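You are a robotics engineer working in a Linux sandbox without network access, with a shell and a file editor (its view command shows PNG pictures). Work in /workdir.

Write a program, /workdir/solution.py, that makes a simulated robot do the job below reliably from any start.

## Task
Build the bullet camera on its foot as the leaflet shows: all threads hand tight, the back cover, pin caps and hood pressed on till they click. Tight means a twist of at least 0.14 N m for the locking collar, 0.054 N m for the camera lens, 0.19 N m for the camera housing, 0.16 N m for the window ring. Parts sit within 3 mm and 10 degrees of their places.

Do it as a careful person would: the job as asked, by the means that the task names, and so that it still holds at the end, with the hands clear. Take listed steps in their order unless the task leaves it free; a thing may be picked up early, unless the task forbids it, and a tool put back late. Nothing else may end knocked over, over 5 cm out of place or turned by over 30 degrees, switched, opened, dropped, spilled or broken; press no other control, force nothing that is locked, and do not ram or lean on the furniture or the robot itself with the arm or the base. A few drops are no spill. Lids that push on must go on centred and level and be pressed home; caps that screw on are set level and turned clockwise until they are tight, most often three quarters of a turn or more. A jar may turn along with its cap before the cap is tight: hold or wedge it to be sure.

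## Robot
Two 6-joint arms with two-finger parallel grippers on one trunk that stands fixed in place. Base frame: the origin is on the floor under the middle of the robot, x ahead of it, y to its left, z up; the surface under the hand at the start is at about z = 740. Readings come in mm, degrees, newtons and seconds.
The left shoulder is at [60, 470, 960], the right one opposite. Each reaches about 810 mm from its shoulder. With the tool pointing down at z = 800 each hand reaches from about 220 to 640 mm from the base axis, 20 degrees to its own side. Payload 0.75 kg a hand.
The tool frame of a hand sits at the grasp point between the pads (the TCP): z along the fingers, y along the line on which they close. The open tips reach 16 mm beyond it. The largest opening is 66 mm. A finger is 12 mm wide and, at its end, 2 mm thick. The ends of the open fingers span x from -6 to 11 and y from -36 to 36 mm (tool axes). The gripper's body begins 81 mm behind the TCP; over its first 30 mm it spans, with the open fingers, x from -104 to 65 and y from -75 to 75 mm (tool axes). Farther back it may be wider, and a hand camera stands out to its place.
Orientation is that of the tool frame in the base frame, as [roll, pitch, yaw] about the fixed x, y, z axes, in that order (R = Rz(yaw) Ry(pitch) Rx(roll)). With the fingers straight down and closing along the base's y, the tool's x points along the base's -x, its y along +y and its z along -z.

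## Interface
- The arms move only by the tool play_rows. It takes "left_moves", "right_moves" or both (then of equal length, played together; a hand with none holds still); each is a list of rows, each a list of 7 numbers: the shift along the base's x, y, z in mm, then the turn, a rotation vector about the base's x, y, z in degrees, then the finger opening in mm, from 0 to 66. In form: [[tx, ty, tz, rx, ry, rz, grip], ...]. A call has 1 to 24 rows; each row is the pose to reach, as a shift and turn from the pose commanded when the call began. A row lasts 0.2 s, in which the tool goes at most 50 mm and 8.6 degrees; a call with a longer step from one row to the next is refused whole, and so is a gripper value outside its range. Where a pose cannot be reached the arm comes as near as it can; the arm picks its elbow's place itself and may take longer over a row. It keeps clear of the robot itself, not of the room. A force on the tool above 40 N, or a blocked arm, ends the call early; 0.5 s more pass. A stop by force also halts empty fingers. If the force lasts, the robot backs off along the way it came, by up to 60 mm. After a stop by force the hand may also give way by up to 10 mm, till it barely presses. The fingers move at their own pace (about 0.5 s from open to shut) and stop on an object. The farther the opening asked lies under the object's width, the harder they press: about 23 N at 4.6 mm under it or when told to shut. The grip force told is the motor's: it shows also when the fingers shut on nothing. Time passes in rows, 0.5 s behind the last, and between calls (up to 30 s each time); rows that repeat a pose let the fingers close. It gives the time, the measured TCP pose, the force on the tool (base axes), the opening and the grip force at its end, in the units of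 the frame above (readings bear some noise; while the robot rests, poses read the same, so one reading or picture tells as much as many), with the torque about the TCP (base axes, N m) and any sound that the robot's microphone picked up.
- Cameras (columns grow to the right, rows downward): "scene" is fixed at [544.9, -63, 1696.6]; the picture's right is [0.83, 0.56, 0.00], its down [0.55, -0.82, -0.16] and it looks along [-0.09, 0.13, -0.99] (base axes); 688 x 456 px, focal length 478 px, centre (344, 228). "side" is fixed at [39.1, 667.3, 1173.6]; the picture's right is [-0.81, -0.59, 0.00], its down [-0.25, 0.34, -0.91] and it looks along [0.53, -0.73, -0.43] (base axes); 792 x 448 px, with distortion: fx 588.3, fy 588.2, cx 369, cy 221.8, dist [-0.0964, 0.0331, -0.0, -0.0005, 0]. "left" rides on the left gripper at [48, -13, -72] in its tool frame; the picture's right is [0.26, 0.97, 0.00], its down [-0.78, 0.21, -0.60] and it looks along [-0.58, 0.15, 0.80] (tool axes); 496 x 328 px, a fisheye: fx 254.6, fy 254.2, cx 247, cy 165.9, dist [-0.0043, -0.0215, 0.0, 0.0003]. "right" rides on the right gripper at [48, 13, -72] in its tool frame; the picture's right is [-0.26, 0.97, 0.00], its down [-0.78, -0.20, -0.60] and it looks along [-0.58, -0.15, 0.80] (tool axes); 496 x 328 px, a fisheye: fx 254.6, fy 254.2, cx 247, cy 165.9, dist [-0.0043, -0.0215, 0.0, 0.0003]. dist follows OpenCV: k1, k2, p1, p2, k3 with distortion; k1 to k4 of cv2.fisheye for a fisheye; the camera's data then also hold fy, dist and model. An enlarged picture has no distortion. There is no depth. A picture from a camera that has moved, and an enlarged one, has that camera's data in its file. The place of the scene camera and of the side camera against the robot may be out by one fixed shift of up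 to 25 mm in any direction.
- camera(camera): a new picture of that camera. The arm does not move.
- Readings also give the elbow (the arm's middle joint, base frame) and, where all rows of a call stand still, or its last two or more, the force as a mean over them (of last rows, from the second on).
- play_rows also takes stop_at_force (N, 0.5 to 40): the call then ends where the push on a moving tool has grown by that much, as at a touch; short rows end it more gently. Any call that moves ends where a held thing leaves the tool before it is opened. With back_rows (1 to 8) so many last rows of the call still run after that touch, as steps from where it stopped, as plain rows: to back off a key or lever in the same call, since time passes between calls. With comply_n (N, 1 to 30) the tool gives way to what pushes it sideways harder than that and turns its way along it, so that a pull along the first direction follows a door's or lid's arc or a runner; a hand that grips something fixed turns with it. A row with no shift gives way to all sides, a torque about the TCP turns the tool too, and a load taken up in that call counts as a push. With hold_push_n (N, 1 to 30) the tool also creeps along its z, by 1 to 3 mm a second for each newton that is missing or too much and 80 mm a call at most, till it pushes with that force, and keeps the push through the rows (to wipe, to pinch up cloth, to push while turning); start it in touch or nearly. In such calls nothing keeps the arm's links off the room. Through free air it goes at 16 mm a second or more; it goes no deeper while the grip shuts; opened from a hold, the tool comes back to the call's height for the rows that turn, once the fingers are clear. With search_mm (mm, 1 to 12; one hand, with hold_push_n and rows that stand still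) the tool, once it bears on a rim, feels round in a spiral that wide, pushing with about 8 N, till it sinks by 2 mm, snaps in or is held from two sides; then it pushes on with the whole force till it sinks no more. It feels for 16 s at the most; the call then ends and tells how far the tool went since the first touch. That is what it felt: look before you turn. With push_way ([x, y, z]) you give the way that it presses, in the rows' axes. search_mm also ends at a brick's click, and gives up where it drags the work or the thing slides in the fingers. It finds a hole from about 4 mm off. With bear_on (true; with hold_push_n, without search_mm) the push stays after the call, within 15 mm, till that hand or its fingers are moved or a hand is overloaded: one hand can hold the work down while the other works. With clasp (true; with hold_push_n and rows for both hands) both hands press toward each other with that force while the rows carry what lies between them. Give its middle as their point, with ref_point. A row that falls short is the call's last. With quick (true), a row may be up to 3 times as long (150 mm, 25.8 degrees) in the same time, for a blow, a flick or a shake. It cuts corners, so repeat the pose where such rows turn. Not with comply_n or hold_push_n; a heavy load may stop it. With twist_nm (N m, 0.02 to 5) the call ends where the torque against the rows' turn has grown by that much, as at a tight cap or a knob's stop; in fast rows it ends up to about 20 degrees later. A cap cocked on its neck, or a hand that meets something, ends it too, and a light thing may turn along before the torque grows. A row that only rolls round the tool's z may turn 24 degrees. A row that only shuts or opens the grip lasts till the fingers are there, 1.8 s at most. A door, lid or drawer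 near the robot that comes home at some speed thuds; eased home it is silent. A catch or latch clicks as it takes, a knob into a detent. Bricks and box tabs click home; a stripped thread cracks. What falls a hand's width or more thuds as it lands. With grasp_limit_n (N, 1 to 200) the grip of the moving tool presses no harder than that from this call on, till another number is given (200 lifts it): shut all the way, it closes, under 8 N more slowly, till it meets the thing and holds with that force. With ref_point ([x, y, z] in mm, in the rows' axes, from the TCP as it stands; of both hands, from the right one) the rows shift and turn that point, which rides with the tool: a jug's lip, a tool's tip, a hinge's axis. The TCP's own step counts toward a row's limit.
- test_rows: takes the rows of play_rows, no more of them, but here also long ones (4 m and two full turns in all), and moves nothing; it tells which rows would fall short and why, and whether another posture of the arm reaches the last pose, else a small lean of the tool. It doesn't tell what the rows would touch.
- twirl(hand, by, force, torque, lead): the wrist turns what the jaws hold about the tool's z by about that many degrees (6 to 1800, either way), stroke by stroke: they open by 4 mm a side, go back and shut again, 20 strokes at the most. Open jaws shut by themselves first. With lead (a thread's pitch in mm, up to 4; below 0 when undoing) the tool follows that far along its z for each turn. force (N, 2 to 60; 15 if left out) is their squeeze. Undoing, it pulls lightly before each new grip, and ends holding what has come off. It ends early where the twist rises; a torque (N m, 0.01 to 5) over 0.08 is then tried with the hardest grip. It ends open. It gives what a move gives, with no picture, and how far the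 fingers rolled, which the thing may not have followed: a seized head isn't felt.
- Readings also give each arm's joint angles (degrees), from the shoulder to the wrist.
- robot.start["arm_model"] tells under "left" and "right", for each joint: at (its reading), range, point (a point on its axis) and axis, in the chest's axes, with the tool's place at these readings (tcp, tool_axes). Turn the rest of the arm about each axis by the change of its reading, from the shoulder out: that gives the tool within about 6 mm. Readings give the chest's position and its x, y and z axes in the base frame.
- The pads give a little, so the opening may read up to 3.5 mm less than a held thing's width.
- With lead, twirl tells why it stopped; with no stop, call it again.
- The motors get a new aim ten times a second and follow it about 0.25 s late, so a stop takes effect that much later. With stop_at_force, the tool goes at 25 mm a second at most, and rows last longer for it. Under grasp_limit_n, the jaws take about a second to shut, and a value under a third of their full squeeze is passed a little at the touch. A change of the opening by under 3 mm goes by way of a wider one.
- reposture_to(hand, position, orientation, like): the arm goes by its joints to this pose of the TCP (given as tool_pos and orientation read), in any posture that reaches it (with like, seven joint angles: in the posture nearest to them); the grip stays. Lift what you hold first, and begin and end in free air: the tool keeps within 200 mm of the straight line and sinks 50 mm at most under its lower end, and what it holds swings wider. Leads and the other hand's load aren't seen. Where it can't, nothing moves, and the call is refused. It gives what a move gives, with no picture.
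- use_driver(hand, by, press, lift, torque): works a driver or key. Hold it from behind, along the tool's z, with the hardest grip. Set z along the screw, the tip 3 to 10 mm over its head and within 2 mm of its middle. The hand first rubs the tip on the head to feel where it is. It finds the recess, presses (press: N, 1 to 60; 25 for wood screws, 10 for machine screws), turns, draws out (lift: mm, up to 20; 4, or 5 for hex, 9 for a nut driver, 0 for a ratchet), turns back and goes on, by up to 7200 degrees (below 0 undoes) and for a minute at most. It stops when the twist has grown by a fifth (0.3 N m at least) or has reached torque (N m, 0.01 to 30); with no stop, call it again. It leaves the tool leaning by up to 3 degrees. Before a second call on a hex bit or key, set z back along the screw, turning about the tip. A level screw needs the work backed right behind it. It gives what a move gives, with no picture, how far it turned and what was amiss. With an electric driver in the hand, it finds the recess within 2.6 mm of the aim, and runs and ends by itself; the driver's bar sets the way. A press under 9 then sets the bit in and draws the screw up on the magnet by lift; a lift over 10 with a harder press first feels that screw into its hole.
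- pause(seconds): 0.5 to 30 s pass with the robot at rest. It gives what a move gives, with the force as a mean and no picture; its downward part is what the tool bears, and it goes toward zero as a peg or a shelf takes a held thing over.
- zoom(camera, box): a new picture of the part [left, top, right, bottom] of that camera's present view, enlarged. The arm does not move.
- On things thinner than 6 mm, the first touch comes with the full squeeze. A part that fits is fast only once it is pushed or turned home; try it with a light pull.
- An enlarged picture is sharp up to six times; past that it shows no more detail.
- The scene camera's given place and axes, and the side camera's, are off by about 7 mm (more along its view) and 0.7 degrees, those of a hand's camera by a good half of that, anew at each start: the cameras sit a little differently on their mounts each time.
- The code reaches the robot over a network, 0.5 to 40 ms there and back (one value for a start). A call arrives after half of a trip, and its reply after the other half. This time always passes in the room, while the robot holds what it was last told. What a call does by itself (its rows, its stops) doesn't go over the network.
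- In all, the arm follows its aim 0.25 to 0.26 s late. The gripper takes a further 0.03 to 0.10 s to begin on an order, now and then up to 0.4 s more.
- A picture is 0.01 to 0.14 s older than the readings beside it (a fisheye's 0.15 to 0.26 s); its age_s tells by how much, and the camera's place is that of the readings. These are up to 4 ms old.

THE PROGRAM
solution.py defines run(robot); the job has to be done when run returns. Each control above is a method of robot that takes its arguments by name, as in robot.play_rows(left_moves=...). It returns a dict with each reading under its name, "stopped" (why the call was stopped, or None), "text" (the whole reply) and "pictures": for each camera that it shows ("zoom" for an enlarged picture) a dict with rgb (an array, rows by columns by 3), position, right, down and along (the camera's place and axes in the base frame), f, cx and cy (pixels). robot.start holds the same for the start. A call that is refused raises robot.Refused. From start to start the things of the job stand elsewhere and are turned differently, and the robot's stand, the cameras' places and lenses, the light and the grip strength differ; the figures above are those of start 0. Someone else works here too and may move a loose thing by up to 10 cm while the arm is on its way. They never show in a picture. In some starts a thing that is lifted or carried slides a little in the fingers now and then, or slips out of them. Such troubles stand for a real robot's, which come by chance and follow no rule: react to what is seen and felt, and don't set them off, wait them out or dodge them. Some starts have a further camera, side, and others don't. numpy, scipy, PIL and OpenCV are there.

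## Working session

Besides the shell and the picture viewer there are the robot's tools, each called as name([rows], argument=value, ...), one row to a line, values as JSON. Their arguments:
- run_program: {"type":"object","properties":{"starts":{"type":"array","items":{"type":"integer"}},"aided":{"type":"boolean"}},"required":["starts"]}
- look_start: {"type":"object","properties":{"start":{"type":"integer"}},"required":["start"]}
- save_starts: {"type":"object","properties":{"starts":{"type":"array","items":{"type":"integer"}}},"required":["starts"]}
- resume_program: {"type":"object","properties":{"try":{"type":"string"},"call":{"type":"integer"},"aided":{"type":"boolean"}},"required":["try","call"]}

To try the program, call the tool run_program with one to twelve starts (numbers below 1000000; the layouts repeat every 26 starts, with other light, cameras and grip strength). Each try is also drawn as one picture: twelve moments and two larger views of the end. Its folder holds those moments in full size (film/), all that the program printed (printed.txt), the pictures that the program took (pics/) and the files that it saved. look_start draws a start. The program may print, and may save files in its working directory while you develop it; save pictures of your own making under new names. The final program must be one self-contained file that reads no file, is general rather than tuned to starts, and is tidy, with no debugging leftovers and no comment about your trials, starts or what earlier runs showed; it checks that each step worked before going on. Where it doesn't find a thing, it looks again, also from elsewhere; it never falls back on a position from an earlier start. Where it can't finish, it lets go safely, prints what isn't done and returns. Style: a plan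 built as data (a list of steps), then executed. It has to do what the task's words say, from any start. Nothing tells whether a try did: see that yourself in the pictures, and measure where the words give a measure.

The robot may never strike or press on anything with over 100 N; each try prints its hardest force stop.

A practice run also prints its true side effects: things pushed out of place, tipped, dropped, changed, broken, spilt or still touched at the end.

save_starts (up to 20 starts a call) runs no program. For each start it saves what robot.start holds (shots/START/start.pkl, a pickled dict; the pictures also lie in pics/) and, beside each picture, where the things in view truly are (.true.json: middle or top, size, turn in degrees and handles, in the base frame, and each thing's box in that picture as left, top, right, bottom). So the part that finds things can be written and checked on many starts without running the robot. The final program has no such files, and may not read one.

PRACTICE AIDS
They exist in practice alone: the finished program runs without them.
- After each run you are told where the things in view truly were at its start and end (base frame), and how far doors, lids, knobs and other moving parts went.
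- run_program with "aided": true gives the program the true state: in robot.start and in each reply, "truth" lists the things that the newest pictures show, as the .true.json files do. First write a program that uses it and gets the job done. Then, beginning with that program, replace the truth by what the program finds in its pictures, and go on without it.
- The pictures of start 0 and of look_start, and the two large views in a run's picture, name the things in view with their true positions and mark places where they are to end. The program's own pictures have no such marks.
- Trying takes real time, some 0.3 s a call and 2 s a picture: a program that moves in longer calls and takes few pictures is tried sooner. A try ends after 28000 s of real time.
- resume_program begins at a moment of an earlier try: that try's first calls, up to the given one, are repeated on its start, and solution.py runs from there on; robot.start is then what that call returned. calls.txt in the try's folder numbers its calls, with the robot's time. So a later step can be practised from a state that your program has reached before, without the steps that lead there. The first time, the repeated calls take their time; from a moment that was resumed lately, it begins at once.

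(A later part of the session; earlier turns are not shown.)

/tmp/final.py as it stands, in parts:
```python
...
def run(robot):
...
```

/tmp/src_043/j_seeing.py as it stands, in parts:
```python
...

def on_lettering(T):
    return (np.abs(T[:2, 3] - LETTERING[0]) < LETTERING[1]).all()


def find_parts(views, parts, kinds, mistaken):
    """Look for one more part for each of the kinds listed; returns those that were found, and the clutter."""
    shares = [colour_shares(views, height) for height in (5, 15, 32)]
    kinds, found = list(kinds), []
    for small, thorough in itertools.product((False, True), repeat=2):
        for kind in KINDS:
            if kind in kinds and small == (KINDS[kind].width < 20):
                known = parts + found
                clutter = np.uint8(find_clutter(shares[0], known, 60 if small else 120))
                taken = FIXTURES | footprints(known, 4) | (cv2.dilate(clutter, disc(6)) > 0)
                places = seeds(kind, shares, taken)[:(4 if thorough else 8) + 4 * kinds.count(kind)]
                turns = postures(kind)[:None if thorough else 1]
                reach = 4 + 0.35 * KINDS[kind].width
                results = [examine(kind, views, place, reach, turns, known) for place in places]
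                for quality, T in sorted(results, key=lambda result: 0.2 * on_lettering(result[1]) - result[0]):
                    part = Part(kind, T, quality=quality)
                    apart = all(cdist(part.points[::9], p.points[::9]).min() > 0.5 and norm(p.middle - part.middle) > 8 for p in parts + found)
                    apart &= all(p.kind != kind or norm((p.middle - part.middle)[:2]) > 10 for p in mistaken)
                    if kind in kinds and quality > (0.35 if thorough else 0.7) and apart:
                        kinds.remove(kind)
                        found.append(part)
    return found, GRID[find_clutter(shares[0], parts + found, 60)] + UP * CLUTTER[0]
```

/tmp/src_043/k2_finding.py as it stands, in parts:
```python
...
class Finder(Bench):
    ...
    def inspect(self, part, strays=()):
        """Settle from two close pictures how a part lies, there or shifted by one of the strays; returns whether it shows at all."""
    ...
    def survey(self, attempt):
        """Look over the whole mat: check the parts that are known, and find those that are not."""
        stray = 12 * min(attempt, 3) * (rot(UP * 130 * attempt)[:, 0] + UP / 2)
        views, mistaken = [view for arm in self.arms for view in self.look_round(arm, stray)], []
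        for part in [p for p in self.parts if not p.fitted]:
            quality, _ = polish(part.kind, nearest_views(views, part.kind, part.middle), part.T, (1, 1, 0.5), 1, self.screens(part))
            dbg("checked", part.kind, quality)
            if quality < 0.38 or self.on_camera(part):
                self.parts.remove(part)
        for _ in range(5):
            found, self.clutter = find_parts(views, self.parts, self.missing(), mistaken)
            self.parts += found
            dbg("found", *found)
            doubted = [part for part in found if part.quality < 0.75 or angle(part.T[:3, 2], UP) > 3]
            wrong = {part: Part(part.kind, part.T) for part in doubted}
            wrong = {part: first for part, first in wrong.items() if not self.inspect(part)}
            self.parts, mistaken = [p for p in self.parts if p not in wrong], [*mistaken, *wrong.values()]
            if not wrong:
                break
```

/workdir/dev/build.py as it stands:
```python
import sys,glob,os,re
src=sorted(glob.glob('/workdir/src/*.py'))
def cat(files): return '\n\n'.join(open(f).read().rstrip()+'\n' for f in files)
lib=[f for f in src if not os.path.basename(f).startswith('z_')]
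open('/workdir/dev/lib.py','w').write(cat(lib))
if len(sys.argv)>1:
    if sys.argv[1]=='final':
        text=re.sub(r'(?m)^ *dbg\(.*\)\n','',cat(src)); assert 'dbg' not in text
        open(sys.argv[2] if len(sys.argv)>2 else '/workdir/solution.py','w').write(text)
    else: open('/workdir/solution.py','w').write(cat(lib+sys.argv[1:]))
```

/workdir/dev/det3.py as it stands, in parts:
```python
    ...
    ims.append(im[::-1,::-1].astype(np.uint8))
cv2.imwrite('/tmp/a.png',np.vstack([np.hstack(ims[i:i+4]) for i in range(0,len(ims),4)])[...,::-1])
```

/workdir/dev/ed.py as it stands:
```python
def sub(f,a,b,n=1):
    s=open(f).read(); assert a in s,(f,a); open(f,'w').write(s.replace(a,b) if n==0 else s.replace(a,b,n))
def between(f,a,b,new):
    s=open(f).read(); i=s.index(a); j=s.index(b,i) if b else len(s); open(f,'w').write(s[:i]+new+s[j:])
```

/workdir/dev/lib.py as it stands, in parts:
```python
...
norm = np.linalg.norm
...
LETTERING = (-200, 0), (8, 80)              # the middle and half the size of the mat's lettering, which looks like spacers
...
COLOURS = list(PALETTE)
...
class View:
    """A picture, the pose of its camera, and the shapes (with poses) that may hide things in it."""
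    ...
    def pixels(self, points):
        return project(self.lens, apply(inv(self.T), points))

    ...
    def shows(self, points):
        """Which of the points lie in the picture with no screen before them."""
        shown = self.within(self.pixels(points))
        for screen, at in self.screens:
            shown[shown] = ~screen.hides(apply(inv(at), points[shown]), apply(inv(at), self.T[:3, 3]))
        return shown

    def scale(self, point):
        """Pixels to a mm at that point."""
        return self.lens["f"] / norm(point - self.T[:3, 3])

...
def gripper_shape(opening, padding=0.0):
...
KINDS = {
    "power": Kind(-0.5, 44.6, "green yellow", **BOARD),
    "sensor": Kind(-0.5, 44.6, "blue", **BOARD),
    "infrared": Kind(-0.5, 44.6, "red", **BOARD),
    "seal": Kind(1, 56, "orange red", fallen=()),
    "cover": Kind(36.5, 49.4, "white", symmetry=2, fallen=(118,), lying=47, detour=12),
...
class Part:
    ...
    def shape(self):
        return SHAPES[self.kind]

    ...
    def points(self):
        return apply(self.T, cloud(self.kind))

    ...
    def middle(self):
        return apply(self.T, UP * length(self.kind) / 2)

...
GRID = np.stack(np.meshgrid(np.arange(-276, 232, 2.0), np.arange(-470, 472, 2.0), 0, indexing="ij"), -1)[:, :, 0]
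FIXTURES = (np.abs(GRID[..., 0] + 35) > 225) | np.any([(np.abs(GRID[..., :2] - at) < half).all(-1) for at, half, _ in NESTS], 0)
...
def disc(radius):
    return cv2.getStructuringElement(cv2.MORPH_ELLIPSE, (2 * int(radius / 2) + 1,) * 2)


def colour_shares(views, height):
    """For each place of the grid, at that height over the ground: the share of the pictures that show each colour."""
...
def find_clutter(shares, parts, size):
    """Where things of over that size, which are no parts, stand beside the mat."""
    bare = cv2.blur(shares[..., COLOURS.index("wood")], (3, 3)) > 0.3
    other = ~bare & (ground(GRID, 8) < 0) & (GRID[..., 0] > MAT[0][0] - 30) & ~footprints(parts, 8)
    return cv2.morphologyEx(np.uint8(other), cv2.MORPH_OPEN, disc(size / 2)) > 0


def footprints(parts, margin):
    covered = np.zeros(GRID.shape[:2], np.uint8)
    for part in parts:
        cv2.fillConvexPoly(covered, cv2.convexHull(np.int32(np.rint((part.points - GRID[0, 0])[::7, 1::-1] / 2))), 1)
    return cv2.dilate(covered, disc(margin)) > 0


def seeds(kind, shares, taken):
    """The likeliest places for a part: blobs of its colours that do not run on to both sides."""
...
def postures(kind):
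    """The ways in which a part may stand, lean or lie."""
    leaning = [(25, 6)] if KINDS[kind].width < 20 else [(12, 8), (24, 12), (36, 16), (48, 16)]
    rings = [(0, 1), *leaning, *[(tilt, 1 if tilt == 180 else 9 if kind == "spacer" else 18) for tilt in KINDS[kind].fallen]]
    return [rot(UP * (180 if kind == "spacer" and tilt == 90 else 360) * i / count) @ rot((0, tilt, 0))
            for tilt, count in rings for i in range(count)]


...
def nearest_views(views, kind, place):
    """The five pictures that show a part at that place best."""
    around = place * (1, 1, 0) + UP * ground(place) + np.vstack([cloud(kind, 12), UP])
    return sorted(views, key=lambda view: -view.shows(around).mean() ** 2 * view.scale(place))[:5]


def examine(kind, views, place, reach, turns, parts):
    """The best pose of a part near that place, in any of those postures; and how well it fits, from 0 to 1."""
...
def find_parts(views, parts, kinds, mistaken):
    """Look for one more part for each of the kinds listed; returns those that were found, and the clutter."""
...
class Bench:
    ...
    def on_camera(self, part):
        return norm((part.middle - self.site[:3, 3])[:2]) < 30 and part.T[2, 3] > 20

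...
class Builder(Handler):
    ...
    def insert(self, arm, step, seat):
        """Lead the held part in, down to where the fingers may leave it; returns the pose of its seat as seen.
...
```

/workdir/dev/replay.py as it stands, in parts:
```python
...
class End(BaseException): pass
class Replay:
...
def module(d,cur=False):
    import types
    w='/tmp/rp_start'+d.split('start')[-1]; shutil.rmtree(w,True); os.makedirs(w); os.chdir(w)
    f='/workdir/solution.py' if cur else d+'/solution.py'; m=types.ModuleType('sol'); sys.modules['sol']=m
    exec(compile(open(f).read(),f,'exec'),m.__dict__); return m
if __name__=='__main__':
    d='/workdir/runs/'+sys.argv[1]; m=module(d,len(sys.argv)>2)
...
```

```bash
cd /workdir; for s in 105 148 121 108 122; do echo "== $s"; grep -v '^sight\|^fingers\|^  \|^settled' runs/043_start$s/log.txt | cut -c1-150 | head -48; done
```

```text
== 105
===== -1 survey t 0.0 call 0 cpu 1 real 0 rss 103
checked seal 0.6
checked power 0.82
checked sensor 0.52
checked infrared 0.69
found housing q0.79 [104. -25.  27.] t0 y0 TRUE 104 -25 0.0 y-8 t0
found hood q0.89 [  80. -187.   24.] t0 y51 TRUE 79 -187 -0.5 y49 t0
found window q0.80 [-160. -275.    8.] t0 y0 TRUE -160 -274 0.0 y105 t0
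found cover q0.35 [156. 201.  28.] t0 y10 TRUE -100 -159 -9.0 y176 t50
found collar q0.68 [ 50. 304.   4.] t46 y89 TRUE 50 304 -2.0 y13 t41
found lens q0.90 [-202. -100.   13.] t0 y-0 TRUE -201 -100 0.0 y53 t0
found spacer q0.85 [ -7. 183.   6.] t0 y-0 TRUE -7 183 -0.5 y-122 t0
found cap q0.69 [ 122. -265.   -5.] t33 y-178 TRUE 120 -264 -12.0 y-5 t88
found cap q0.54 [-116.   26.    6.] t0 y0 TRUE -116 26 0.0 y-6 t0
found spacer q0.66 [-186.  -32.    6.] t0 y-0 TRUE -185 -32 -0.5 y-164 t0
found spacer q0.65 [-192.  -63.    6.] t0 y-0 TRUE -191 -63 -0.5 y4 t0
found spacer q0.44 [189. 221.  -6.] t90 y0 TRUE -7 183 -0.5 y-122 t0
inspected v1 cover 0.00/0 [0. 0. 0. 0. 0. 0.] at [158.2 191.2  -9.2] tilt 12.0 TRUE -100 -159 -9.0 y176 t50
inspected v3 collar 0.76/0 [0. 0. 0. 0. 0. 0.] at [ 50.9 301.2   0.5] tilt 41.0 TRUE 50 304 -2.0 y13 t41
inspected v5 cap 0.52/0 [0. 0. 0. 0. 0. 0.] at [ 118.7 -265.1   -6.5] tilt 84.9 TRUE 120 -264 -12.0 y-5 t88
inspected v7 cap 0.99/0 [0. 0. 0. 0. 0. 0.] at [-116.5   26.3   -0.1] tilt 0.0 TRUE -116 26 0.0 y-6 t0
inspected v9 spacer 0.92/0 [0. 0. 0. 0. 0. 0.] at [-185.9  -31.9   -0. ] tilt 0.0 TRUE -185 -32 -0.5 y-164 t0
inspected v11 spacer 0.96/0 [0. 0. 0. 0. 0. 0.] at [-192.   -63.6    0. ] tilt 0.0 TRUE -191 -63 -0.5 y4 t0
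inspected v13 spacer 0.11/0 [0. 0. 0. 0. 0. 0.] at [186.8 212.2  -4.9] tilt 93.1 TRUE -7 183 -0.5 y-122 t0
found spacer q0.44 [156. 222.  -3.] t90 y92 TRUE -7 183 -0.5 y-122 t0
inspected v15 spacer 0.23/0 [0. 0. 0. 0. 0. 0.] at [154.4 215.6  -5.9] tilt 90.6 TRUE -7 183 -0.5 y-122 t0
found spacer q0.42 [-227.  -65.   -4.] t25 y-60 TRUE -225 -66 -10.5 y-4 t0
inspected v17 spacer 0.79/0 [0. 0. 0. 0. 0. 0.] at [-224.2  -66.4  -10.1] tilt 0.0 TRUE -225 -66 -10.5 y-4 t0
checked seal 0.57
checked power 0.84
checked sensor 0.63
checked infrared 0.71
checked housing 0.78
checked hood 0.91
checked window 0.83
checked collar 0.68
checked lens 0.89
checked spacer 0.85
checked cap 0.57
checked cap 0.89
checked spacer 0.8
checked spacer 0.71
checked spacer 0.63
found cover q0.79 [-141. -160.   29.] t45 y131 TRUE -142 -159 -9.0 y130 t45
inspected v19 cover 0.76/0 [0. 0. 0. 0. 0. 0.] at [-124.8 -180.9    2.3] tilt 44.8 TRUE -142 -159 -9.0 y130 t45
missing []
===== 0 collar t 366.1 call 221 cpu 98 real 535 rss 264
plan housing [104. -25.  27.] tilt 0 cost 13.4 left lean 40 grasp -40 w 56.0 66.0 to [ -58. -221.    0.] t0 t 366.1
== 148
===== -1 survey t 0.0 call 0 cpu 1 real 0 rss 103
checked seal 0.53
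checked power 0.78
checked sensor 0.61
checked infrared 0.66
found cover q0.75 [-97. 318.  28.] t0 y-6 TRUE -97 318 -10.0 y173 t0
found housing q0.90 [45. 90. 27.] t0 y-0 TRUE 45 90 0.0 y83 t0
found hood q0.77 [-203. -121.   24.] t0 y-120 TRUE -203 -121 -0.5 y-112 t0
found window q0.74 [  37. -173.    8.] t0 y0 TRUE 36 -173 0.0 y103 t0
found collar q0.92 [-75.  -7.   6.] t0 y0 TRUE -75 -7 0.0 y-12 t0
found lens q0.87 [  13. -294.   13.] t0 y-0 TRUE 12 -293 0.0 y2 t0
found cap q0.85 [-93. 162.   6.] t0 y-0 TRUE -93 162 0.0 y-92 t0
found spacer q0.76 [83. 34.  6.] t0 y-0 TRUE 82 34 -0.5 y167 t0
found spacer q0.70 [ -37. -324.   -4.] t0 y-0 TRUE -37 -323 -10.5 y42 t0
found cap q0.53 [-187.  -29.    6.] t0 y180 TRUE -186 -29 0.0 y44 t0
found spacer q0.53 [ 118. -122.   -4.] t0 y-0 TRUE 117 -121 -10.5 y69 t0
found spacer q0.41 [124.  15.  -6.] t90 y80 TRUE 120 17 -11.5 y-3 t90
inspected v1 window 0.18/0 [0. 0. 0. 0. 0. 0.] at [  47.2 -165.7   15.4] tilt 32.1 TRUE 54 -131 0.0 y101 t0
inspected v3 spacer 0.56/0 [0. 0. 0. 0. 0. 0.] at [ -37.1 -324.2   -9.9] tilt 0.0 TRUE -37 -323 -10.5 y42 t0
inspected v5 cap 0.46/0 [0. 0. 0. 0. 0. 0.] at [-186.7  -26.5   -0. ] tilt 0.0 TRUE -186 -29 0.0 y44 t0
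inspected v7 spacer 0.84/0 [0. 0. 0. 0. 0. 0.] at [ 118.3 -120.8   -9.9] tilt 0.0 TRUE 117 -121 -10.5 y69 t0
inspected v9 spacer 0.68/0 [0. 0. 0. 0. 0. 0.] at [115.8  17.   -5.9] tilt 91.2 TRUE 120 17 -11.5 y-3 t90
checked seal 0.48
checked power 0.74
checked sensor 0.61
checked infrared 0.67
checked cover 0.76
checked housing 0.86
checked hood 0.86
checked collar 0.93
checked lens 0.84
checked cap 0.8
checked spacer 0.76
checked spacer 0.7
checked cap 0.41
checked spacer 0.31
checked spacer 0.54
found window q0.74 [  54. -131.    8.] t0 y-0 TRUE 54 -131 0.0 y101 t0
found spacer q0.45 [-200.   -9.    2.] t89 y92 TRUE 82 34 -0.5 y167 t0
inspected v11 window 0.84/0 [0. 0. 0. 0. 0. 0.] at [  54.3 -131.4    0.1] tilt 0.0 TRUE 54 -131 0.0 y101 t0
inspected v13 spacer 0.00/0 [0. 0. 0. 0. 0. 0.] at [-199.4  -12.     4.6] tilt 90.0 TRUE 82 34 -0.5 y167 t0
found spacer q0.44 [-200.  -54.    4.] t93 y88 TRUE 82 34 -0.5 y167 t0
inspected v15 spacer 0.00/0 [0. 0. 0. 0. 0. 0.] at [-192.3  -52.     2. ] tilt 25.0 TRUE 82 34 -0.5 y167 t0
found spacer q0.43 [-200.   59.    2.] t91 y87 TRUE 82 34 -0.5 y167 t0
inspected v17 spacer 0.18/0 [0. 0. 0. 0. 0. 0.] at [-199.8   55.1    4.4] tilt 87.4 TRUE 82 34 -0.5 y167 t0
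checked seal 0.53
checked power 0.78
checked sensor 0.64
== 121
===== -1 survey t 0.0 call 0 cpu 1 real 0 rss 103
checked seal 0.54
checked power 0.84
checked sensor 0.64
checked infrared 0.7
found cover q0.77 [-232.   24.   28.] t0 y99 TRUE -232 24 -10.0 y99 t0
found housing q0.90 [  67. -148.   27.] t0 y-0 TRUE 67 -147 0.0 y170 t0
found hood q0.92 [ -34. -203.   24.] t0 y78 TRUE -35 -203 -0.5 y80 t0
found window q0.70 [-226. -151.    4.] t18 y180 TRUE -226 -150 -4.0 y136 t16
found collar q0.77 [-222.  -67.    1.] t24 y-180 TRUE -221 -67 -4.0 y-41 t25
found lens q0.85 [79. 24. 13.] t0 y0 TRUE 79 24 0.0 y104 t0
found cap q0.76 [ 76. -35.   6.] t0 y0 TRUE 75 -35 0.0 y-122 t0
found spacer q0.80 [ -49. -285.    6.] t0 y0 TRUE -49 -284 -0.5 y171 t0
found cap q0.55 [-204.   91.    6.] t0 y-180 TRUE -204 92 0.0 y-63 t0
found spacer q0.67 [-239.  226.   -4.] t0 y0 TRUE -239 226 -10.5 y-25 t0
found spacer q0.63 [ -94. -280.    5.] t0 y-121 TRUE -94 -279 -0.5 y-146 t0
found spacer q0.42 [136. 206.  -3.] t94 y83 TRUE -117 333 -10.5 y-57 t0
inspected v1 window 0.78/0 [0. 0. 0. 0. 0. 0.] at [-224.3 -150.2   -3.7] tilt 15.4 TRUE -226 -150 -4.0 y136 t16
inspected v3 collar 0.76/0 [0. 0. 0. 0. 0. 0.] at [-219.6  -67.5   -4.1] tilt 24.4 TRUE -221 -67 -4.0 y-41 t25
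inspected v5 cap 0.97/0 [0. 0. 0. 0. 0. 0.] at [-204.7   91.3   -0.1] tilt 0.0 TRUE -204 92 0.0 y-63 t0
inspected v7 spacer 0.92/0 [0. 0. 0. 0. 0. 0.] at [-240.4  226.6  -10. ] tilt 0.0 TRUE -239 226 -10.5 y-25 t0
inspected v9 spacer 0.73/0 [0. 0. 0. 0. 0. 0.] at [ -94.7 -278.5   -0.1] tilt 0.0 TRUE -94 -279 -0.5 y-146 t0
inspected v11 spacer 0.20/0 [0. 0. 0. 0. 0. 0.] at [132.6 199.6  -4.1] tilt 98.3 TRUE -117 333 -10.5 y-57 t0
found spacer q0.52 [-200.  -57.    3.] t87 y93 TRUE -94 -279 -0.5 y-146 t0
inspected v13 spacer 0.00/0 [0. 0. 0. 0. 0. 0.] at [-208.8  -58.     4.6] tilt 90.0 TRUE -94 -279 -0.5 y-146 t0
found spacer q0.49 [-200.   -3.    4.] t88 y94 TRUE -239 226 -10.5 y-25 t0
inspected v15 spacer 0.11/0 [0. 0. 0. 0. 0. 0.] at [-205.4   -6.8    4.9] tilt 89.5 TRUE -239 226 -10.5 y-25 t0
found spacer q0.44 [-200.   59.    2.] t90 y86 TRUE -239 226 -10.5 y-25 t0
inspected v17 spacer 0.18/0 [0. 0. 0. 0. 0. 0.] at [-199.5   54.8    4.6] tilt 89.3 TRUE -239 226 -10.5 y-25 t0
checked seal 0.52
checked power 0.85
checked sensor 0.61
checked infrared 0.7
checked cover 0.73
checked housing 0.88
checked hood 0.91
checked window 0.74
checked collar 0.83
checked lens 0.83
checked cap 0.68
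checked spacer 0.79
checked cap 0.57
checked spacer 0.67
checked spacer 0.82
found spacer q0.46 [136. 206.  -3.] t94 y83 TRUE -117 333 -10.5 y-57 t0
inspected v19 spacer 0.29/0 [0. 0. 0. 0. 0. 0.] at [136.2 204.9  -7.8] tilt 31.0 TRUE -117 333 -10.5 y-57 t0
found spacer q0.58 [-200.  -59.    1.] t88 y89 TRUE -94 -279 -0.5 y-146 t0
inspected v21 spacer 0.12/0 [0. 0. 0. 0. 0. 0.] at [-198.5  -66.2    4.6] tilt 88.1 TRUE -94 -279 -0.5 y-146 t0
== 108
===== -1 survey t 0.0 call 0 cpu 1 real 0 rss 103
checked seal 0.52
checked power 0.83
checked sensor 0.61
checked infrared 0.68
found hood q0.95 [   6. -281.   24.] t0 y84 TRUE 5 -280 -0.5 y86 t0
found window q0.88 [ -39. -142.    8.] t0 y0 TRUE -39 -142 0.0 y87 t0
found collar q0.95 [-27. -61.   6.] t0 y0 TRUE -27 -61 0.0 y-112 t0
found cover q0.59 [-239.  117.   20.] t45 y145 TRUE -239 117 -19.0 y146 t45
found housing q0.73 [-225. -102.   23.] t16 y-180 TRUE -225 -102 -3.0 y-75 t16
found cap q0.86 [  98. -294.    6.] t0 y-0 TRUE 96 -292 0.0 y-88 t0
found spacer q0.88 [-112.  -78.    6.] t0 y-0 TRUE -112 -78 -0.5 y180 t0
found spacer q0.78 [ 52. -26.   6.] t0 y-0 TRUE 52 -26 -0.5 y142 t0
found spacer q0.71 [-205. -191.    6.] t0 y-0 TRUE -204 -191 -0.5 y136 t0
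found lens q0.51 [ 152. -258.   -3.] t96 y66 TRUE 149 -257 -15.0 y73 t90
found cap q0.48 [-217.  190.   -4.] t0 y-0 TRUE -218 190 -12.0 y9 t90
found spacer q0.64 [-236.  299.   -3.] t28 y-118 TRUE -236 296 -10.5 y-14 t0
inspected v1 cover 0.68/0 [0. 0. 0. 0. 0. 0.] at [-216.9  102.3   -7.7] tilt 44.1 TRUE -239 117 -19.0 y146 t45
inspected v3 housing 0.93/0 [0. 0. 0. 0. 0. 0.] at [-217.1 -102.7   -1.4] tilt 16.4 TRUE -225 -102 -3.0 y-75 t16
inspected v5 spacer 0.65/0 [0. 0. 0. 0. 0. 0.] at [-205.7 -190.9   -0. ] tilt 0.0 TRUE -204 -191 -0.5 y136 t0
inspected v7 lens 0.73/0 [0. 0. 0. 0. 0. 0.] at [ 146.  -269.5   -0.7] tilt 88.0 TRUE 149 -257 -15.0 y73 t90
inspected v9 cap 0.47/0 [0. 0. 0. 0. 0. 0.] at [-212.8  190.7   -5.2] tilt 94.0 TRUE -218 190 -12.0 y9 t90
inspected v11 spacer 0.67/0 [0. 0. 0. 0. 0. 0.] at [-237.1  295.9  -10. ] tilt 0.0 TRUE -236 296 -10.5 y-14 t0
missing []
===== 0 collar t 207.3 call 129 cpu 56 real 387 rss 259
plan spacer [ 52. -26.   6.] tilt 0 cost 10.5 left lean 30 grasp 30 w 9.0 22.0 to [-162.  -49.    0.] t0 t 207.3
Traceback (most recent call last):
TypeError: list indices must be integers or slices, not numpy.bool

== 122
===== -1 survey t 0.0 call 0 cpu 1 real 0 rss 104
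checked seal 0.54
checked power 0.86
checked sensor 0.56
checked infrared 0.7
found cover q0.81 [-97. 318.  28.] t0 y-6 TRUE -97 318 -10.0 y173 t0
found housing q0.90 [45. 90. 27.] t0 y-0 TRUE 45 90 0.0 y83 t0
found hood q0.93 [-204. -121.   24.] t0 y-112 TRUE -203 -121 -0.5 y-112 t0
found window q0.86 [  36. -173.    8.] t0 y-0 TRUE 36 -173 0.0 y103 t0
found collar q0.95 [-75.  -7.   6.] t0 y-0 TRUE -75 -7 0.0 y-12 t0
found lens q0.91 [  13. -294.   13.] t0 y0 TRUE 12 -293 0.0 y2 t0
found cap q0.90 [-93. 162.   6.] t0 y-0 TRUE -93 162 0.0 y-92 t0
found spacer q0.82 [83. 34.  5.] t0 y-0 TRUE 82 34 -0.5 y167 t0
found cap q0.56 [-187.  -28.    6.] t0 y0 TRUE -186 -29 0.0 y44 t0
found spacer q0.63 [ -37. -324.   -4.] t0 y0 TRUE -37 -323 -10.5 y42 t0
found spacer q0.57 [ 118. -122.   -4.] t0 y-121 TRUE 117 -121 -10.5 y69 t0
found spacer q0.53 [120.  16.  -5.] t98 y0 TRUE 120 17 -11.5 y-3 t90
inspected v1 cap 0.75/0 [0. 0. 0. 0. 0. 0.] at [-186.8  -29.5   -0. ] tilt 0.0 TRUE -186 -29 0.0 y44 t0
inspected v3 spacer 0.62/0 [0. 0. 0. 0. 0. 0.] at [ -37.9 -324.5   -9.9] tilt 0.0 TRUE -37 -323 -10.5 y42 t0
inspected v5 spacer 0.63/0 [0. 0. 0. 0. 0. 0.] at [ 118.  -122.    -9.9] tilt 0.0 TRUE 117 -121 -10.5 y69 t0
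inspected v7 spacer 0.77/0 [0. 0. 0. 0. 0. 0.] at [115.9  17.2  -5.8] tilt 91.5 TRUE 120 17 -11.5 y-3 t90
missing []
===== 0 collar t 157.3 call 108 cpu 33 real 254 rss 254
plan spacer [83. 34.  5.] tilt 0 cost 10.4 right lean 35 grasp 35 w 9.0 22.0 to [-170.   84.    0.] t0 t 157.3
Traceback (most recent call last):
TypeError: list indices must be integers or slices, not numpy.bool
```

```bash
cd /workdir; for s in 148 121; do echo "== $s"; grep -v '^sight\|^fingers\|^  \|^settled\|^checked [a-rw]' runs/043_start$s/log.txt | cut -c1-150 | tail -22; done; for s in 131 134 119 110 124 107 114; do echo "== $s" $(grep -c '^checked seal' runs/043_start$s/log.txt) $(grep '^missing' runs/043_start$s/log.txt); grep '^inspected' runs/043_start$s/log.txt | awk '{split($4,a,"/"); if (a[1]<0.56) print}' | cut -c1-140; done; cat dev/rpsave.py /tmp/rs2.py
```

```text
== 148
checked spacer 0.54
found window q0.74 [  54. -131.    8.] t0 y-0 TRUE 54 -131 0.0 y101 t0
found spacer q0.45 [-200.   -9.    2.] t89 y92 TRUE 82 34 -0.5 y167 t0
inspected v11 window 0.84/0 [0. 0. 0. 0. 0. 0.] at [  54.3 -131.4    0.1] tilt 0.0 TRUE 54 -131 0.0 y101 t0
inspected v13 spacer 0.00/0 [0. 0. 0. 0. 0. 0.] at [-199.4  -12.     4.6] tilt 90.0 TRUE 82 34 -0.5 y167 t0
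found spacer q0.44 [-200.  -54.    4.] t93 y88 TRUE 82 34 -0.5 y167 t0
inspected v15 spacer 0.00/0 [0. 0. 0. 0. 0. 0.] at [-192.3  -52.     2. ] tilt 25.0 TRUE 82 34 -0.5 y167 t0
found spacer q0.43 [-200.   59.    2.] t91 y87 TRUE 82 34 -0.5 y167 t0
inspected v17 spacer 0.18/0 [0. 0. 0. 0. 0. 0.] at [-199.8   55.1    4.4] tilt 87.4 TRUE 82 34 -0.5 y167 t0
checked seal 0.53
checked sensor 0.64
checked spacer 0.78
checked spacer 0.69
checked spacer 0.61
found spacer q0.59 [ 118. -121.   -4.] t0 y0 TRUE 117 -121 -10.5 y69 t0
inspected v19 spacer 0.86/0 [0. 0. 0. 0. 0. 0.] at [ 118.1 -120.7   -9.9] tilt 0.0 TRUE 117 -121 -10.5 y69 t0
missing []
===== 0 collar t 413.8 call 273 cpu 76 real 526 rss 258
plan spacer [83. 34.  6.] tilt 0 cost 10.3 right lean 35 grasp 35 w 9.0 22.0 to [-170.   83.    0.] t0 t 413.8
Traceback (most recent call last):
TypeError: list indices must be integers or slices, not numpy.bool

== 121
inspected v23 spacer 0.00/0 [0. 0. 0. 0. 0. 0.] at [-198.7   44.5    4.6] tilt 90.0 TRUE -239 226 -10.5 y-25 t0
found spacer q0.47 [-200.   -3.    4.] t86 y96 TRUE -239 226 -10.5 y-25 t0
inspected v25 spacer 0.13/0 [0. 0. 0. 0. 0. 0.] at [-196.4   -4.5    4.8] tilt 90.9 TRUE -239 226 -10.5 y-25 t0
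checked seal 0.45
checked sensor 0.64
checked spacer 0.79
checked spacer 0.63
checked spacer 0.77
found spacer q0.63 [-200.  -58.    2.] t86 y89 TRUE -94 -279 -0.5 y-146 t0
inspected v27 spacer 0.00/0 [0. 0. 0. 0. 0. 0.] at [-198.2  -66.5    4.6] tilt 85.6 TRUE -94 -279 -0.5 y-146 t0
found spacer q0.56 [-200.   51.    3.] t87 y92 TRUE -239 226 -10.5 y-25 t0
inspected v29 spacer 0.00/0 [0. 0. 0. 0. 0. 0.] at [-196.7   48.2    4.6] tilt 90.0 TRUE -239 226 -10.5 y-25 t0
found spacer q0.49 [-200.   61.    3.] t93 y87 TRUE -239 226 -10.5 y-25 t0
inspected v31 spacer 0.21/0 [0. 0. 0. 0. 0. 0.] at [-199.4   56.6    4.9] tilt 94.0 TRUE -239 226 -10.5 y-25 t0
found spacer q0.45 [-200.    3.    3.] t91 y85 TRUE -239 226 -10.5 y-25 t0
inspected v33 spacer 0.15/0 [0. 0. 0. 0. 0. 0.] at [-207.9   -4.7    5.2] tilt 89.3 TRUE -239 226 -10.5 y-25 t0
missing ['spacer']
===== 0 collar t 574.2 call 347 cpu 114 real 737 rss 261
plan lens [79. 24. 13.] tilt 0 cost 9.5 right lean 35 grasp -35 w 16.0 29.0 to [-146.   76.    0.] t0 t 574.2
Traceback (most recent call last):
TypeError: list indices must be integers or slices, not numpy.bool

== 131 1 missing []
== 134 1 missing []
== 119 1 missing []
== 110 1 missing []
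inspected v5 spacer 0.53/0 [0. 0. 0. 0. 0. 0.] at [ -53.2 -312.6   -5.5] tilt 88.7 TRUE -50 -307 -11.5 y-122 t90
== 124 1 missing []
== 107 1 missing []
== 114 1 missing []
inspected v7 spacer 0.51/0 [0. 0. 0. 0. 0. 0.] at [-235.2   81.3  -10. ] tilt 0.0 TRUE -234 82 -10.5 y-177 t0
"""rpsave.py RUN STEP: replay a run till that step begins, and save the state in /tmp/st_RUN.pkl"""
import sys,re; sys.path.insert(0,'/workdir/dev')
import replay,pickle,numpy as np
d='/workdir/runs/'+sys.argv[1]; N=int([l for l in open(d+'/log.txt') if l.startswith(f'===== {sys.argv[2]} ')][0].split('call')[1].split()[0]); m=replay.module(d)
def hook(n):
    if n==N+1:
        b=m.G['b']
        pickle.dump(dict(parts=[(p.kind,p.T,p.fitted) for p in b.parts],clutter=b.clutter,site=b.site,models=[dict(a.model.__dict__) for a in b.arms]),open(f'/tmp/st_{sys.argv[1]}.pkl','wb'))
        raise replay.End('saved')
try: m.run(replay.Replay(d,hook))
except replay.End as e: print(e)
import sys,re; sys.path.insert(0,'/workdir/dev')
import replay,pickle,numpy as np
d='/workdir/runs/'+sys.argv[1]; N=int(sys.argv[2]); m=replay.module(d)
def hook(n):
    if n==N:
        b=m.G['b']
        pickle.dump(dict(parts=[(p.kind,p.T,p.fitted) for p in b.parts],clutter=b.clutter,site=b.site,models=[dict(a.model.__dict__) for a in b.arms]),open(f'/tmp/st_{sys.argv[1]}.pkl','wb'))
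        raise replay.End('saved')
try: m.run(replay.Replay(d,hook))
except replay.End as e: print(e)
```

```bash
cd /workdir; cat > /tmp/sv43.py <<'EOF'
import sys; sys.path.insert(0,'/workdir/dev')
import replay,pickle,numpy as np
d='/workdir/runs/'+sys.argv[1]; m=replay.module(d)
orig=m.find_parts
def fp(views,parts,kinds,mistaken):
    pickle.dump(([(v.lens,v.T,[(T) for s,T in v.screens],v.width) for v in views],[(p.kind,p.T,p.fitted) for p in parts],kinds),open(f'/tmp/sv_{sys.argv[1]}.pkl','wb'))
    raise replay.End('saved')
m.find_parts=fp
try: m.run(replay.Replay(d))
except replay.End as e: print(e)
EOF
python /tmp/sv43.py 043_start121 & python /tmp/sv43.py 043_start148; wait; python dev/build.py; sed -n 1,60p src/d_vision.py
```

```text
saved
saved
# ---------------------------------------------------------------- fitting shapes to pictures

def camera_pose(picture):
    U, _, V = np.linalg.svd(np.array([picture[k] for k in ("right", "down", "along")]).T)
    return pose(picture["position"], U @ V)


def project(lens, points):
    """Pixels of points that are given in the camera's frame."""
    x, y, z = np.moveaxis(points, -1, 0)
    if lens.get("model") == "fisheye":
        r = np.hypot(x, y) + 1e-9
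        a = np.arctan2(r, z)
        scale = a * (1 + sum(k * a ** (2 * i + 2) for i, k in enumerate(lens["dist"]))) / r
    else:
        scale = 1 / np.maximum(z, 1e-3)
    return np.stack([lens["f"] * x * scale + lens["cx"],
                     lens.get("fy", lens["f"]) * y * scale + lens["cy"]], -1) - PIXEL_CENTRE


PIXEL_CENTRE, FINE = 0.5, 64                # pictures are kept as whole numbers, in steps of 1 / FINE
PALETTE = {
    "mat": [(105, 155, 183), (68, 106, 130)], "wood": [(185, 147, 104), (125, 96, 64)],
    "white": [(235, 230, 215), (150, 146, 135), (150, 168, 175)], "dark": [(35, 37, 38), (72, 74, 74), (58, 72, 84)],
    "yellow": [(220, 195, 70), (140, 115, 30)], "orange": [(220, 130, 70), (150, 80, 40)],
    "red": [(160, 60, 62), (200, 125, 130)], "green": [(60, 130, 70), (120, 165, 120)],
    "blue": [(50, 70, 150), (120, 128, 195)],
}
COLOURS = list(PALETTE)


def tint(rgb):
    r, g, b = np.moveaxis(np.log(rgb, dtype=np.float32), -1, 0)
    return np.stack([r - b, 2.5 * g - 1.25 * (r + b), 0.5 * g], -1)


def colour_map(rgb):
    """For each pixel, the index of the nearest colour of the palette, with the mat as the light's gauge."""
    rgb = cv2.GaussianBlur(rgb + np.float32(10), (0, 0), 0.7)
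    r, g, b = np.moveaxis(rgb, -1, 0)
    mat = rgb[(b > 1.4 * r) & (b > 1.05 * g) & (g > 1.2 * r) & (b > 110)]
    if len(mat) > 3000:
        rgb = rgb * (PALETTE["mat"][0] / np.median(mat, 0))
    names, samples = zip(*[(i, sample) for i, name in enumerate(COLOURS) for sample in PALETTE[name]])
    colours = np.take(np.uint8(names), cdist(tint(rgb).reshape(-1, 3), tint(samples)).argmin(1)).reshape(r.shape)
    fringes = cv2.morphologyEx(np.uint8(colours == COLOURS.index("white")), cv2.MORPH_TOPHAT, np.ones((4, 4)))
    return np.where(fringes, COLOURS.index("mat"), colours)


class View:
    """A picture, the pose of its camera, and the shapes (with poses) that may hide things in it."""

    def __init__(self, picture, T, screens=()):
        self.lens = {k: v for k, v in picture.items() if k != "rgb"}
        self.rgb = picture["rgb"]
        self.T = T
        self.screens = list(screens)
        self.slop = 0.001, 0.001            # how far the camera may be off, across and along the line of sight
        self.image = np.int16(cv2.GaussianBlur(np.sqrt(self.rgb.astype(np.float32) + 20) * 20, (0, 0), 0.7) * FINE)
        self.fields = {}
```

```bash
cd /workdir; cat > /tmp/sv43.py <<'EOF'
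import sys; sys.path.insert(0,'/workdir/dev')
import replay,pickle,numpy as np
d='/workdir/runs/'+sys.argv[1]; m=replay.module(d)
def fp(views,parts,kinds,mistaken):
    pickle.dump(([(dict(v.lens,rgb=v.rgb),v.T,[(T) for s,T in v.screens],v.width) for v in views],[(p.kind,p.T,p.fitted) for p in parts],kinds),open(f'/tmp/sv_{sys.argv[1]}.pkl','wb'))
    raise replay.End('saved')
m.find_parts=fp
try: m.run(replay.Replay(d))
except replay.End as e: print(e)
EOF
python /tmp/sv43.py 043_start121 & python /tmp/sv43.py 043_start148; wait
cat > /tmp/t20.py <<'EOF'
import sys,pickle; sys.path.insert(0,'/workdir/dev')
import lib; from lib import *
lib.dbg=lambda *a: None
def load(run):
    vs,ps,kinds=pickle.load(open(f'/tmp/sv_{run}.pkl','rb')); views=[]
    for pic,T,sc,w in vs:
        v=View(pic,T,[(gripper_shape(round(w),0.6),sc[0])]); v.slop=(0.4,0.4); views.append(v)
    return views,[Part(k,T,f) for k,T,f in ps],kinds
if __name__=='__main__':
    views,parts,kinds=load('043_start121'); at=np.array([-117,333,-4.5])
    tiles=[]
    for v in nearest_views(views,'spacer',at):
        u=np.int32(v.pixels(at)); im=cv2.copyMakeBorder(v.rgb,50,50,50,50,cv2.BORDER_CONSTANT)[u[1]:u[1]+100,u[0]:u[0]+100]
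        tiles.append(cv2.resize(im,(300,300),interpolation=cv2.INTER_CUBIC)); print(v.scale(at),v.shows(at[None]))
    found,clutter=find_parts(views,parts,[k for k in kinds if KINDS[k].width>20],[])
    shares=[colour_shares(views,h) for h in (5,15,32)]; known=parts+found
    cl=np.uint8(find_clutter(shares[0],known,60)); taken=FIXTURES|footprints(known,4)|(cv2.dilate(cl,disc(6))>0)
    i,j=np.int32((at[:2]-GRID[0,0,:2])/2); print('taken',taken[i,j],FIXTURES[i,j],cl[i,j],shares[0][i,j].round(2))
    print(seeds('spacer',shares,taken)[:25,:2])
    print(examine('spacer',views,at*(1,1,0),7,postures('spacer')[:1],known))
    m=np.uint8(np.clip(np.dstack([shares[0][...,COLOURS.index('white')]*255,taken*120,cl*200]),0,255))[::-1,::-1]
    m=cv2.resize(m,(1500,int(1500*m.shape[0]/m.shape[1])),interpolation=cv2.INTER_NEAREST)
    cv2.imwrite('/tmp/a.png',np.vstack([np.hstack(tiles),m])[...,::-1])
EOF
python /tmp/t20.py
```

```text
saved
saved
0.8132483422252369 [ True]
0.5453886755028078 [ True]
0.38621799391789363 [ True]
0.6734550648275976 [ True]
0.9374523459061855 [False]
taken False False 0 [0.   0.38 0.56 0.   0.   0.   0.   0.   0.  ]
[[-198.  -60.]
 [ -48. -286.]
 [-238.  226.]
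 [-198.   64.]
 [ -92. -280.]
 [-250. -420.]
 [-240. -370.]
 [ 134.  210.]
 [-200.    4.]
 [-116.  336.]
 [-256. -406.]
 [ 100. -166.]
 [-202.   46.]
 [-258.   50.]
 [  52. -364.]
 [ 186.  224.]
 [ 124. -150.]
 [ 102. -130.]
 [ 186. -222.]
 [-256.   -4.]
 [ -86. -304.]
 [-212.  -40.]
 [ 138. -208.]
 [-206. -298.]
 [ 118. -134.]]
(np.float64(0.3015334493389571), array([[ 9.99999996e-01,  8.98538109e-05, -3.49397953e-07,
        -1.17566525e+02],
       [-8.98538112e-05,  9.99999996e-01, -6.34793594e-07,
         3.33115003e+02],
       [ 3.49340913e-07,  6.34824986e-07,  1.00000000e+00,
        -9.97381478e+00],
       [ 0.00000000e+00,  0.00000000e+00,  0.00000000e+00,
         1.00000000e+00]]))
```

View /tmp/a.png

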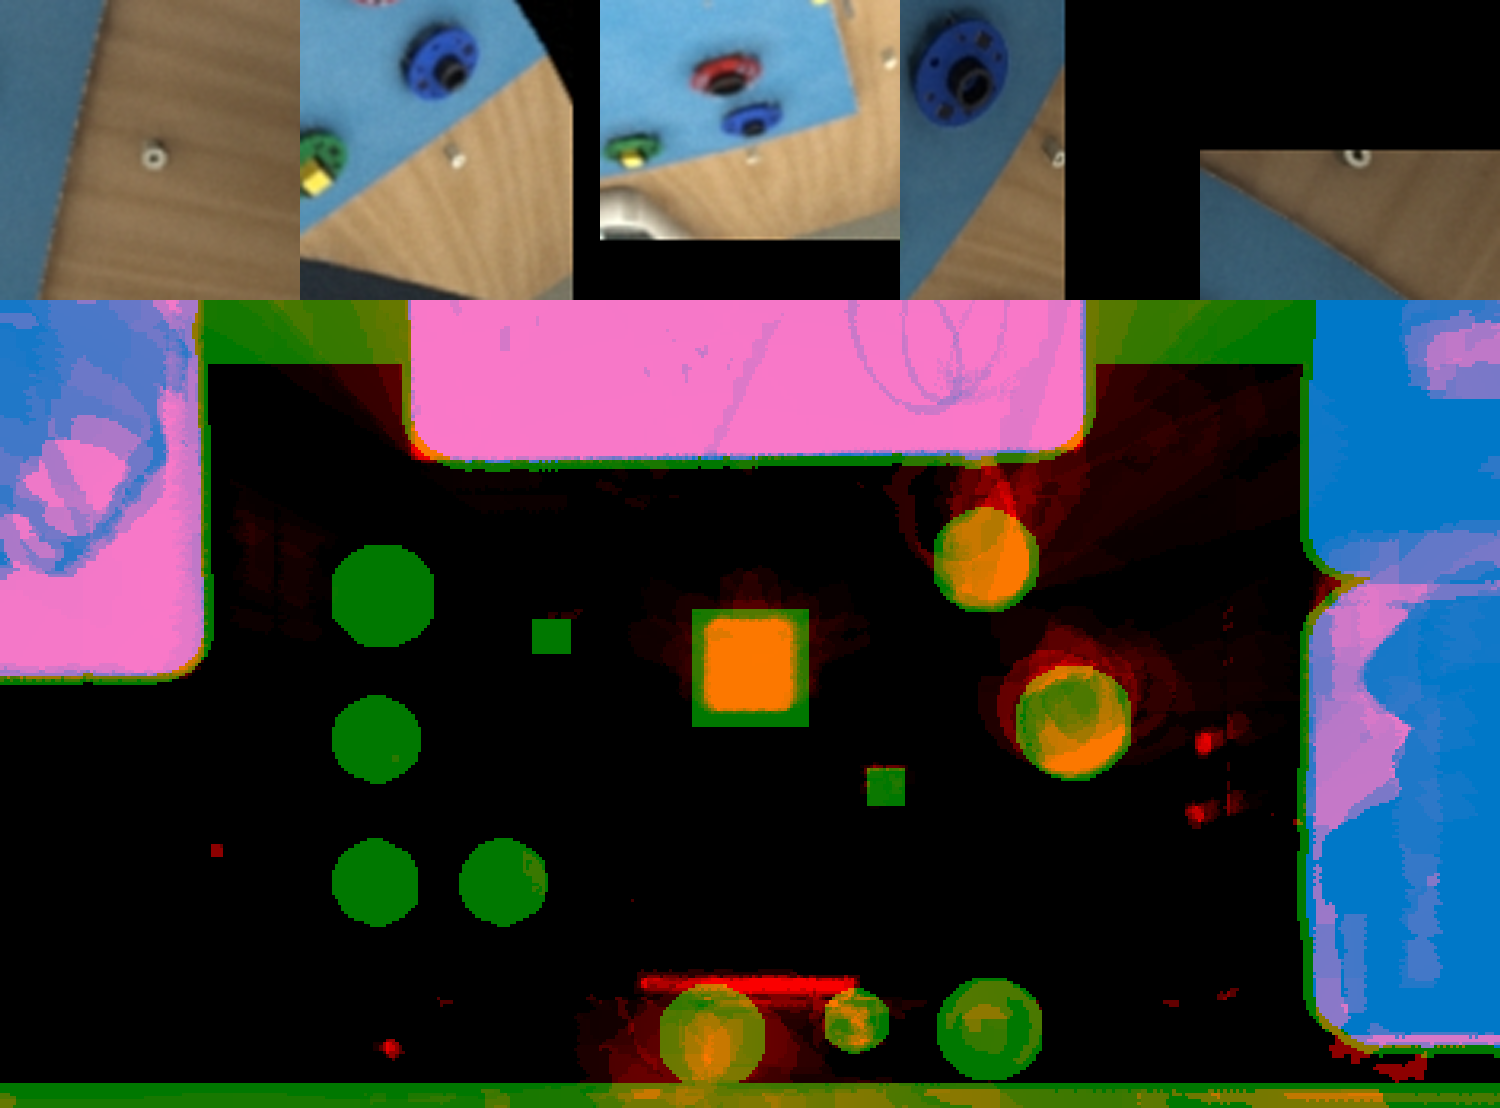

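```bash
cd /workdir; cat > /tmp/e3.py <<'EOF'
import sys; sys.path.insert(0,'dev')
from ed import *
sub('src/j_seeing.py', '''def on_lettering(T):
    return (np.abs(T[:2, 3] - LETTERING[0]) < LETTERING[1]).all()
''', '''def like_lettering(T):
    """Whether a part at T would lie along the mat's lettering."""
    return (np.abs(T[:2, 3] - LETTERING[0]) < LETTERING[1]).all() and abs(T[1, 2]) > 0.9
''')
between('src/j_seeing.py', '''                places = seeds(kind, shares, taken)''', '''    return found, GRID[''', '''                places = seeds(kind, shares, taken)[:(4 if thorough and not small else 8) + 4 * kinds.count(kind)]
                turns = postures(kind)[:None if thorough else 1]
                results = [examine(kind, views, place, 4 + 0.35 * KINDS[kind].width, turns, known) for place in places]
                results = [Part(kind, T, quality=quality - 0.35 * like_lettering(T)) for quality, T in results]
                least = (0.2 if small else 0.35) if thorough else 0.7
                for part in sorted(results, key=lambda part: -part.quality):
                    if kind in kinds and part.quality > least and apart(part, parts + found, mistaken):
                        kinds.remove(kind)
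                        found.append(part)
''')
sub('src/j_seeing.py', '''def find_parts(''', '''def apart(part, others, mistaken):
    """Whether a part is clear of the others, and of the places where its kind was wrongly thought to be."""
    return (all(cdist(part.points[::9], p.points[::9]).min() > 0.5 and norm(p.middle - part.middle) > 8 for p in others)
            and all(p.kind != part.kind or norm((p.middle - part.middle)[:2]) > 10 for p in mistaken))


def find_parts(''')
sub('src/k2_finding.py', '''            if quality < 0.38 or self.on_camera(part):
''', '''            if self.on_camera(part) or quality < 0.38 and not (quality > 0.15 and self.inspect(part)):
''')
EOF
python /tmp/e3.py; tail -32 src/j_seeing.py; python dev/build.py; cat > /tmp/t21.py <<'EOF'
import sys,time; sys.path.insert(0,'/tmp')
from t20 import *
views,parts,kinds=load(sys.argv[1]); t0=time.time()
found,_=find_parts(views,parts,kinds,[]); print([(p.kind,round(float(p.quality),2),p.middle.round().tolist()) for p in found if p.kind in('spacer','cap')],time.time()-t0)
mist=[]
for r in range(4):
    last=[p for p in found if p.kind=='spacer'][-1]; found.remove(last); mist.append(last); t0=time.time()
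    new,_=find_parts(views,parts+found,['spacer'],mist); print([(p.kind,round(float(p.quality),2),p.middle.round().tolist()) for p in new],time.time()-t0)
    if not new: break
    found+=new
EOF
python /tmp/t21.py 043_start121 > /tmp/o1 2>&1 & python /tmp/t21.py 043_start148 > /tmp/o2 2>&1; wait; cat /tmp/o1 /tmp/o2
```

```text
def like_lettering(T):
    """Whether a part at T would lie along the mat's lettering."""
    return (np.abs(T[:2, 3] - LETTERING[0]) < LETTERING[1]).all() and abs(T[1, 2]) > 0.9


def apart(part, others, mistaken):
    """Whether a part is clear of the others, and of the places where its kind was wrongly thought to be."""
    return (all(cdist(part.points[::9], p.points[::9]).min() > 0.5 and norm(p.middle - part.middle) > 8 for p in others)
            and all(p.kind != part.kind or norm((p.middle - part.middle)[:2]) > 10 for p in mistaken))


def find_parts(views, parts, kinds, mistaken):
    """Look for one more part for each of the kinds listed; returns those that were found, and the clutter."""
    shares = [colour_shares(views, height) for height in (5, 15, 32)]
    kinds, found = list(kinds), []
    for small, thorough in itertools.product((False, True), repeat=2):
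        for kind in KINDS:
            if kind in kinds and small == (KINDS[kind].width < 20):
                known = parts + found
                clutter = np.uint8(find_clutter(shares[0], known, 60 if small else 120))
                taken = FIXTURES | footprints(known, 4) | (cv2.dilate(clutter, disc(6)) > 0)
                places = seeds(kind, shares, taken)[:(4 if thorough and not small else 8) + 4 * kinds.count(kind)]
                turns = postures(kind)[:None if thorough else 1]
                results = [examine(kind, views, place, 4 + 0.35 * KINDS[kind].width, turns, known) for place in places]
                results = [Part(kind, T, quality=quality - 0.35 * like_lettering(T)) for quality, T in results]
                least = (0.2 if small else 0.35) if thorough else 0.7
                for part in sorted(results, key=lambda part: -part.quality):
                    if kind in kinds and part.quality > least and apart(part, parts + found, mistaken):
                        kinds.remove(kind)
                        found.append(part)
    return found, GRID[find_clutter(shares[0], parts + found, 60)] + UP * CLUTTER[0]
[('cap', 0.76, [76.0, -35.0, 6.0]), ('spacer', 0.8, [-49.0, -285.0, 6.0]), ('cap', 0.55, [-204.0, 91.0, 6.0]), ('spacer', 0.67, [-239.0, 226.0, -4.0]), ('spacer', 0.63, [-94.0, -280.0, 5.0]), ('spacer', 0.42, [136.0, 206.0, -3.0])] 26.32121181488037
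[('spacer', 0.3, [-118.0, 333.0, -4.0])] 3.874115467071533
[] 3.8961565494537354
[('cap', 0.85, [-93.0, 162.0, 6.0]), ('spacer', 0.76, [83.0, 34.0, 6.0]), ('spacer', 0.7, [-37.0, -324.0, -4.0]), ('cap', 0.53, [-187.0, -29.0, 6.0]), ('spacer', 0.53, [118.0, -122.0, -4.0]), ('spacer', 0.41, [124.0, 15.0, -6.0])] 18.31289505958557
[('spacer', 0.34, [-200.0, 61.0, 5.0])] 3.4221115112304688
[('spacer', 0.3, [113.0, -122.0, 3.0])] 3.5527236461639404
[('spacer', 0.24, [-200.0, -56.0, 1.0])] 3.5575175285339355
[('spacer', 0.21, [34.0, 121.0, 16.0])] 3.5323121547698975
```

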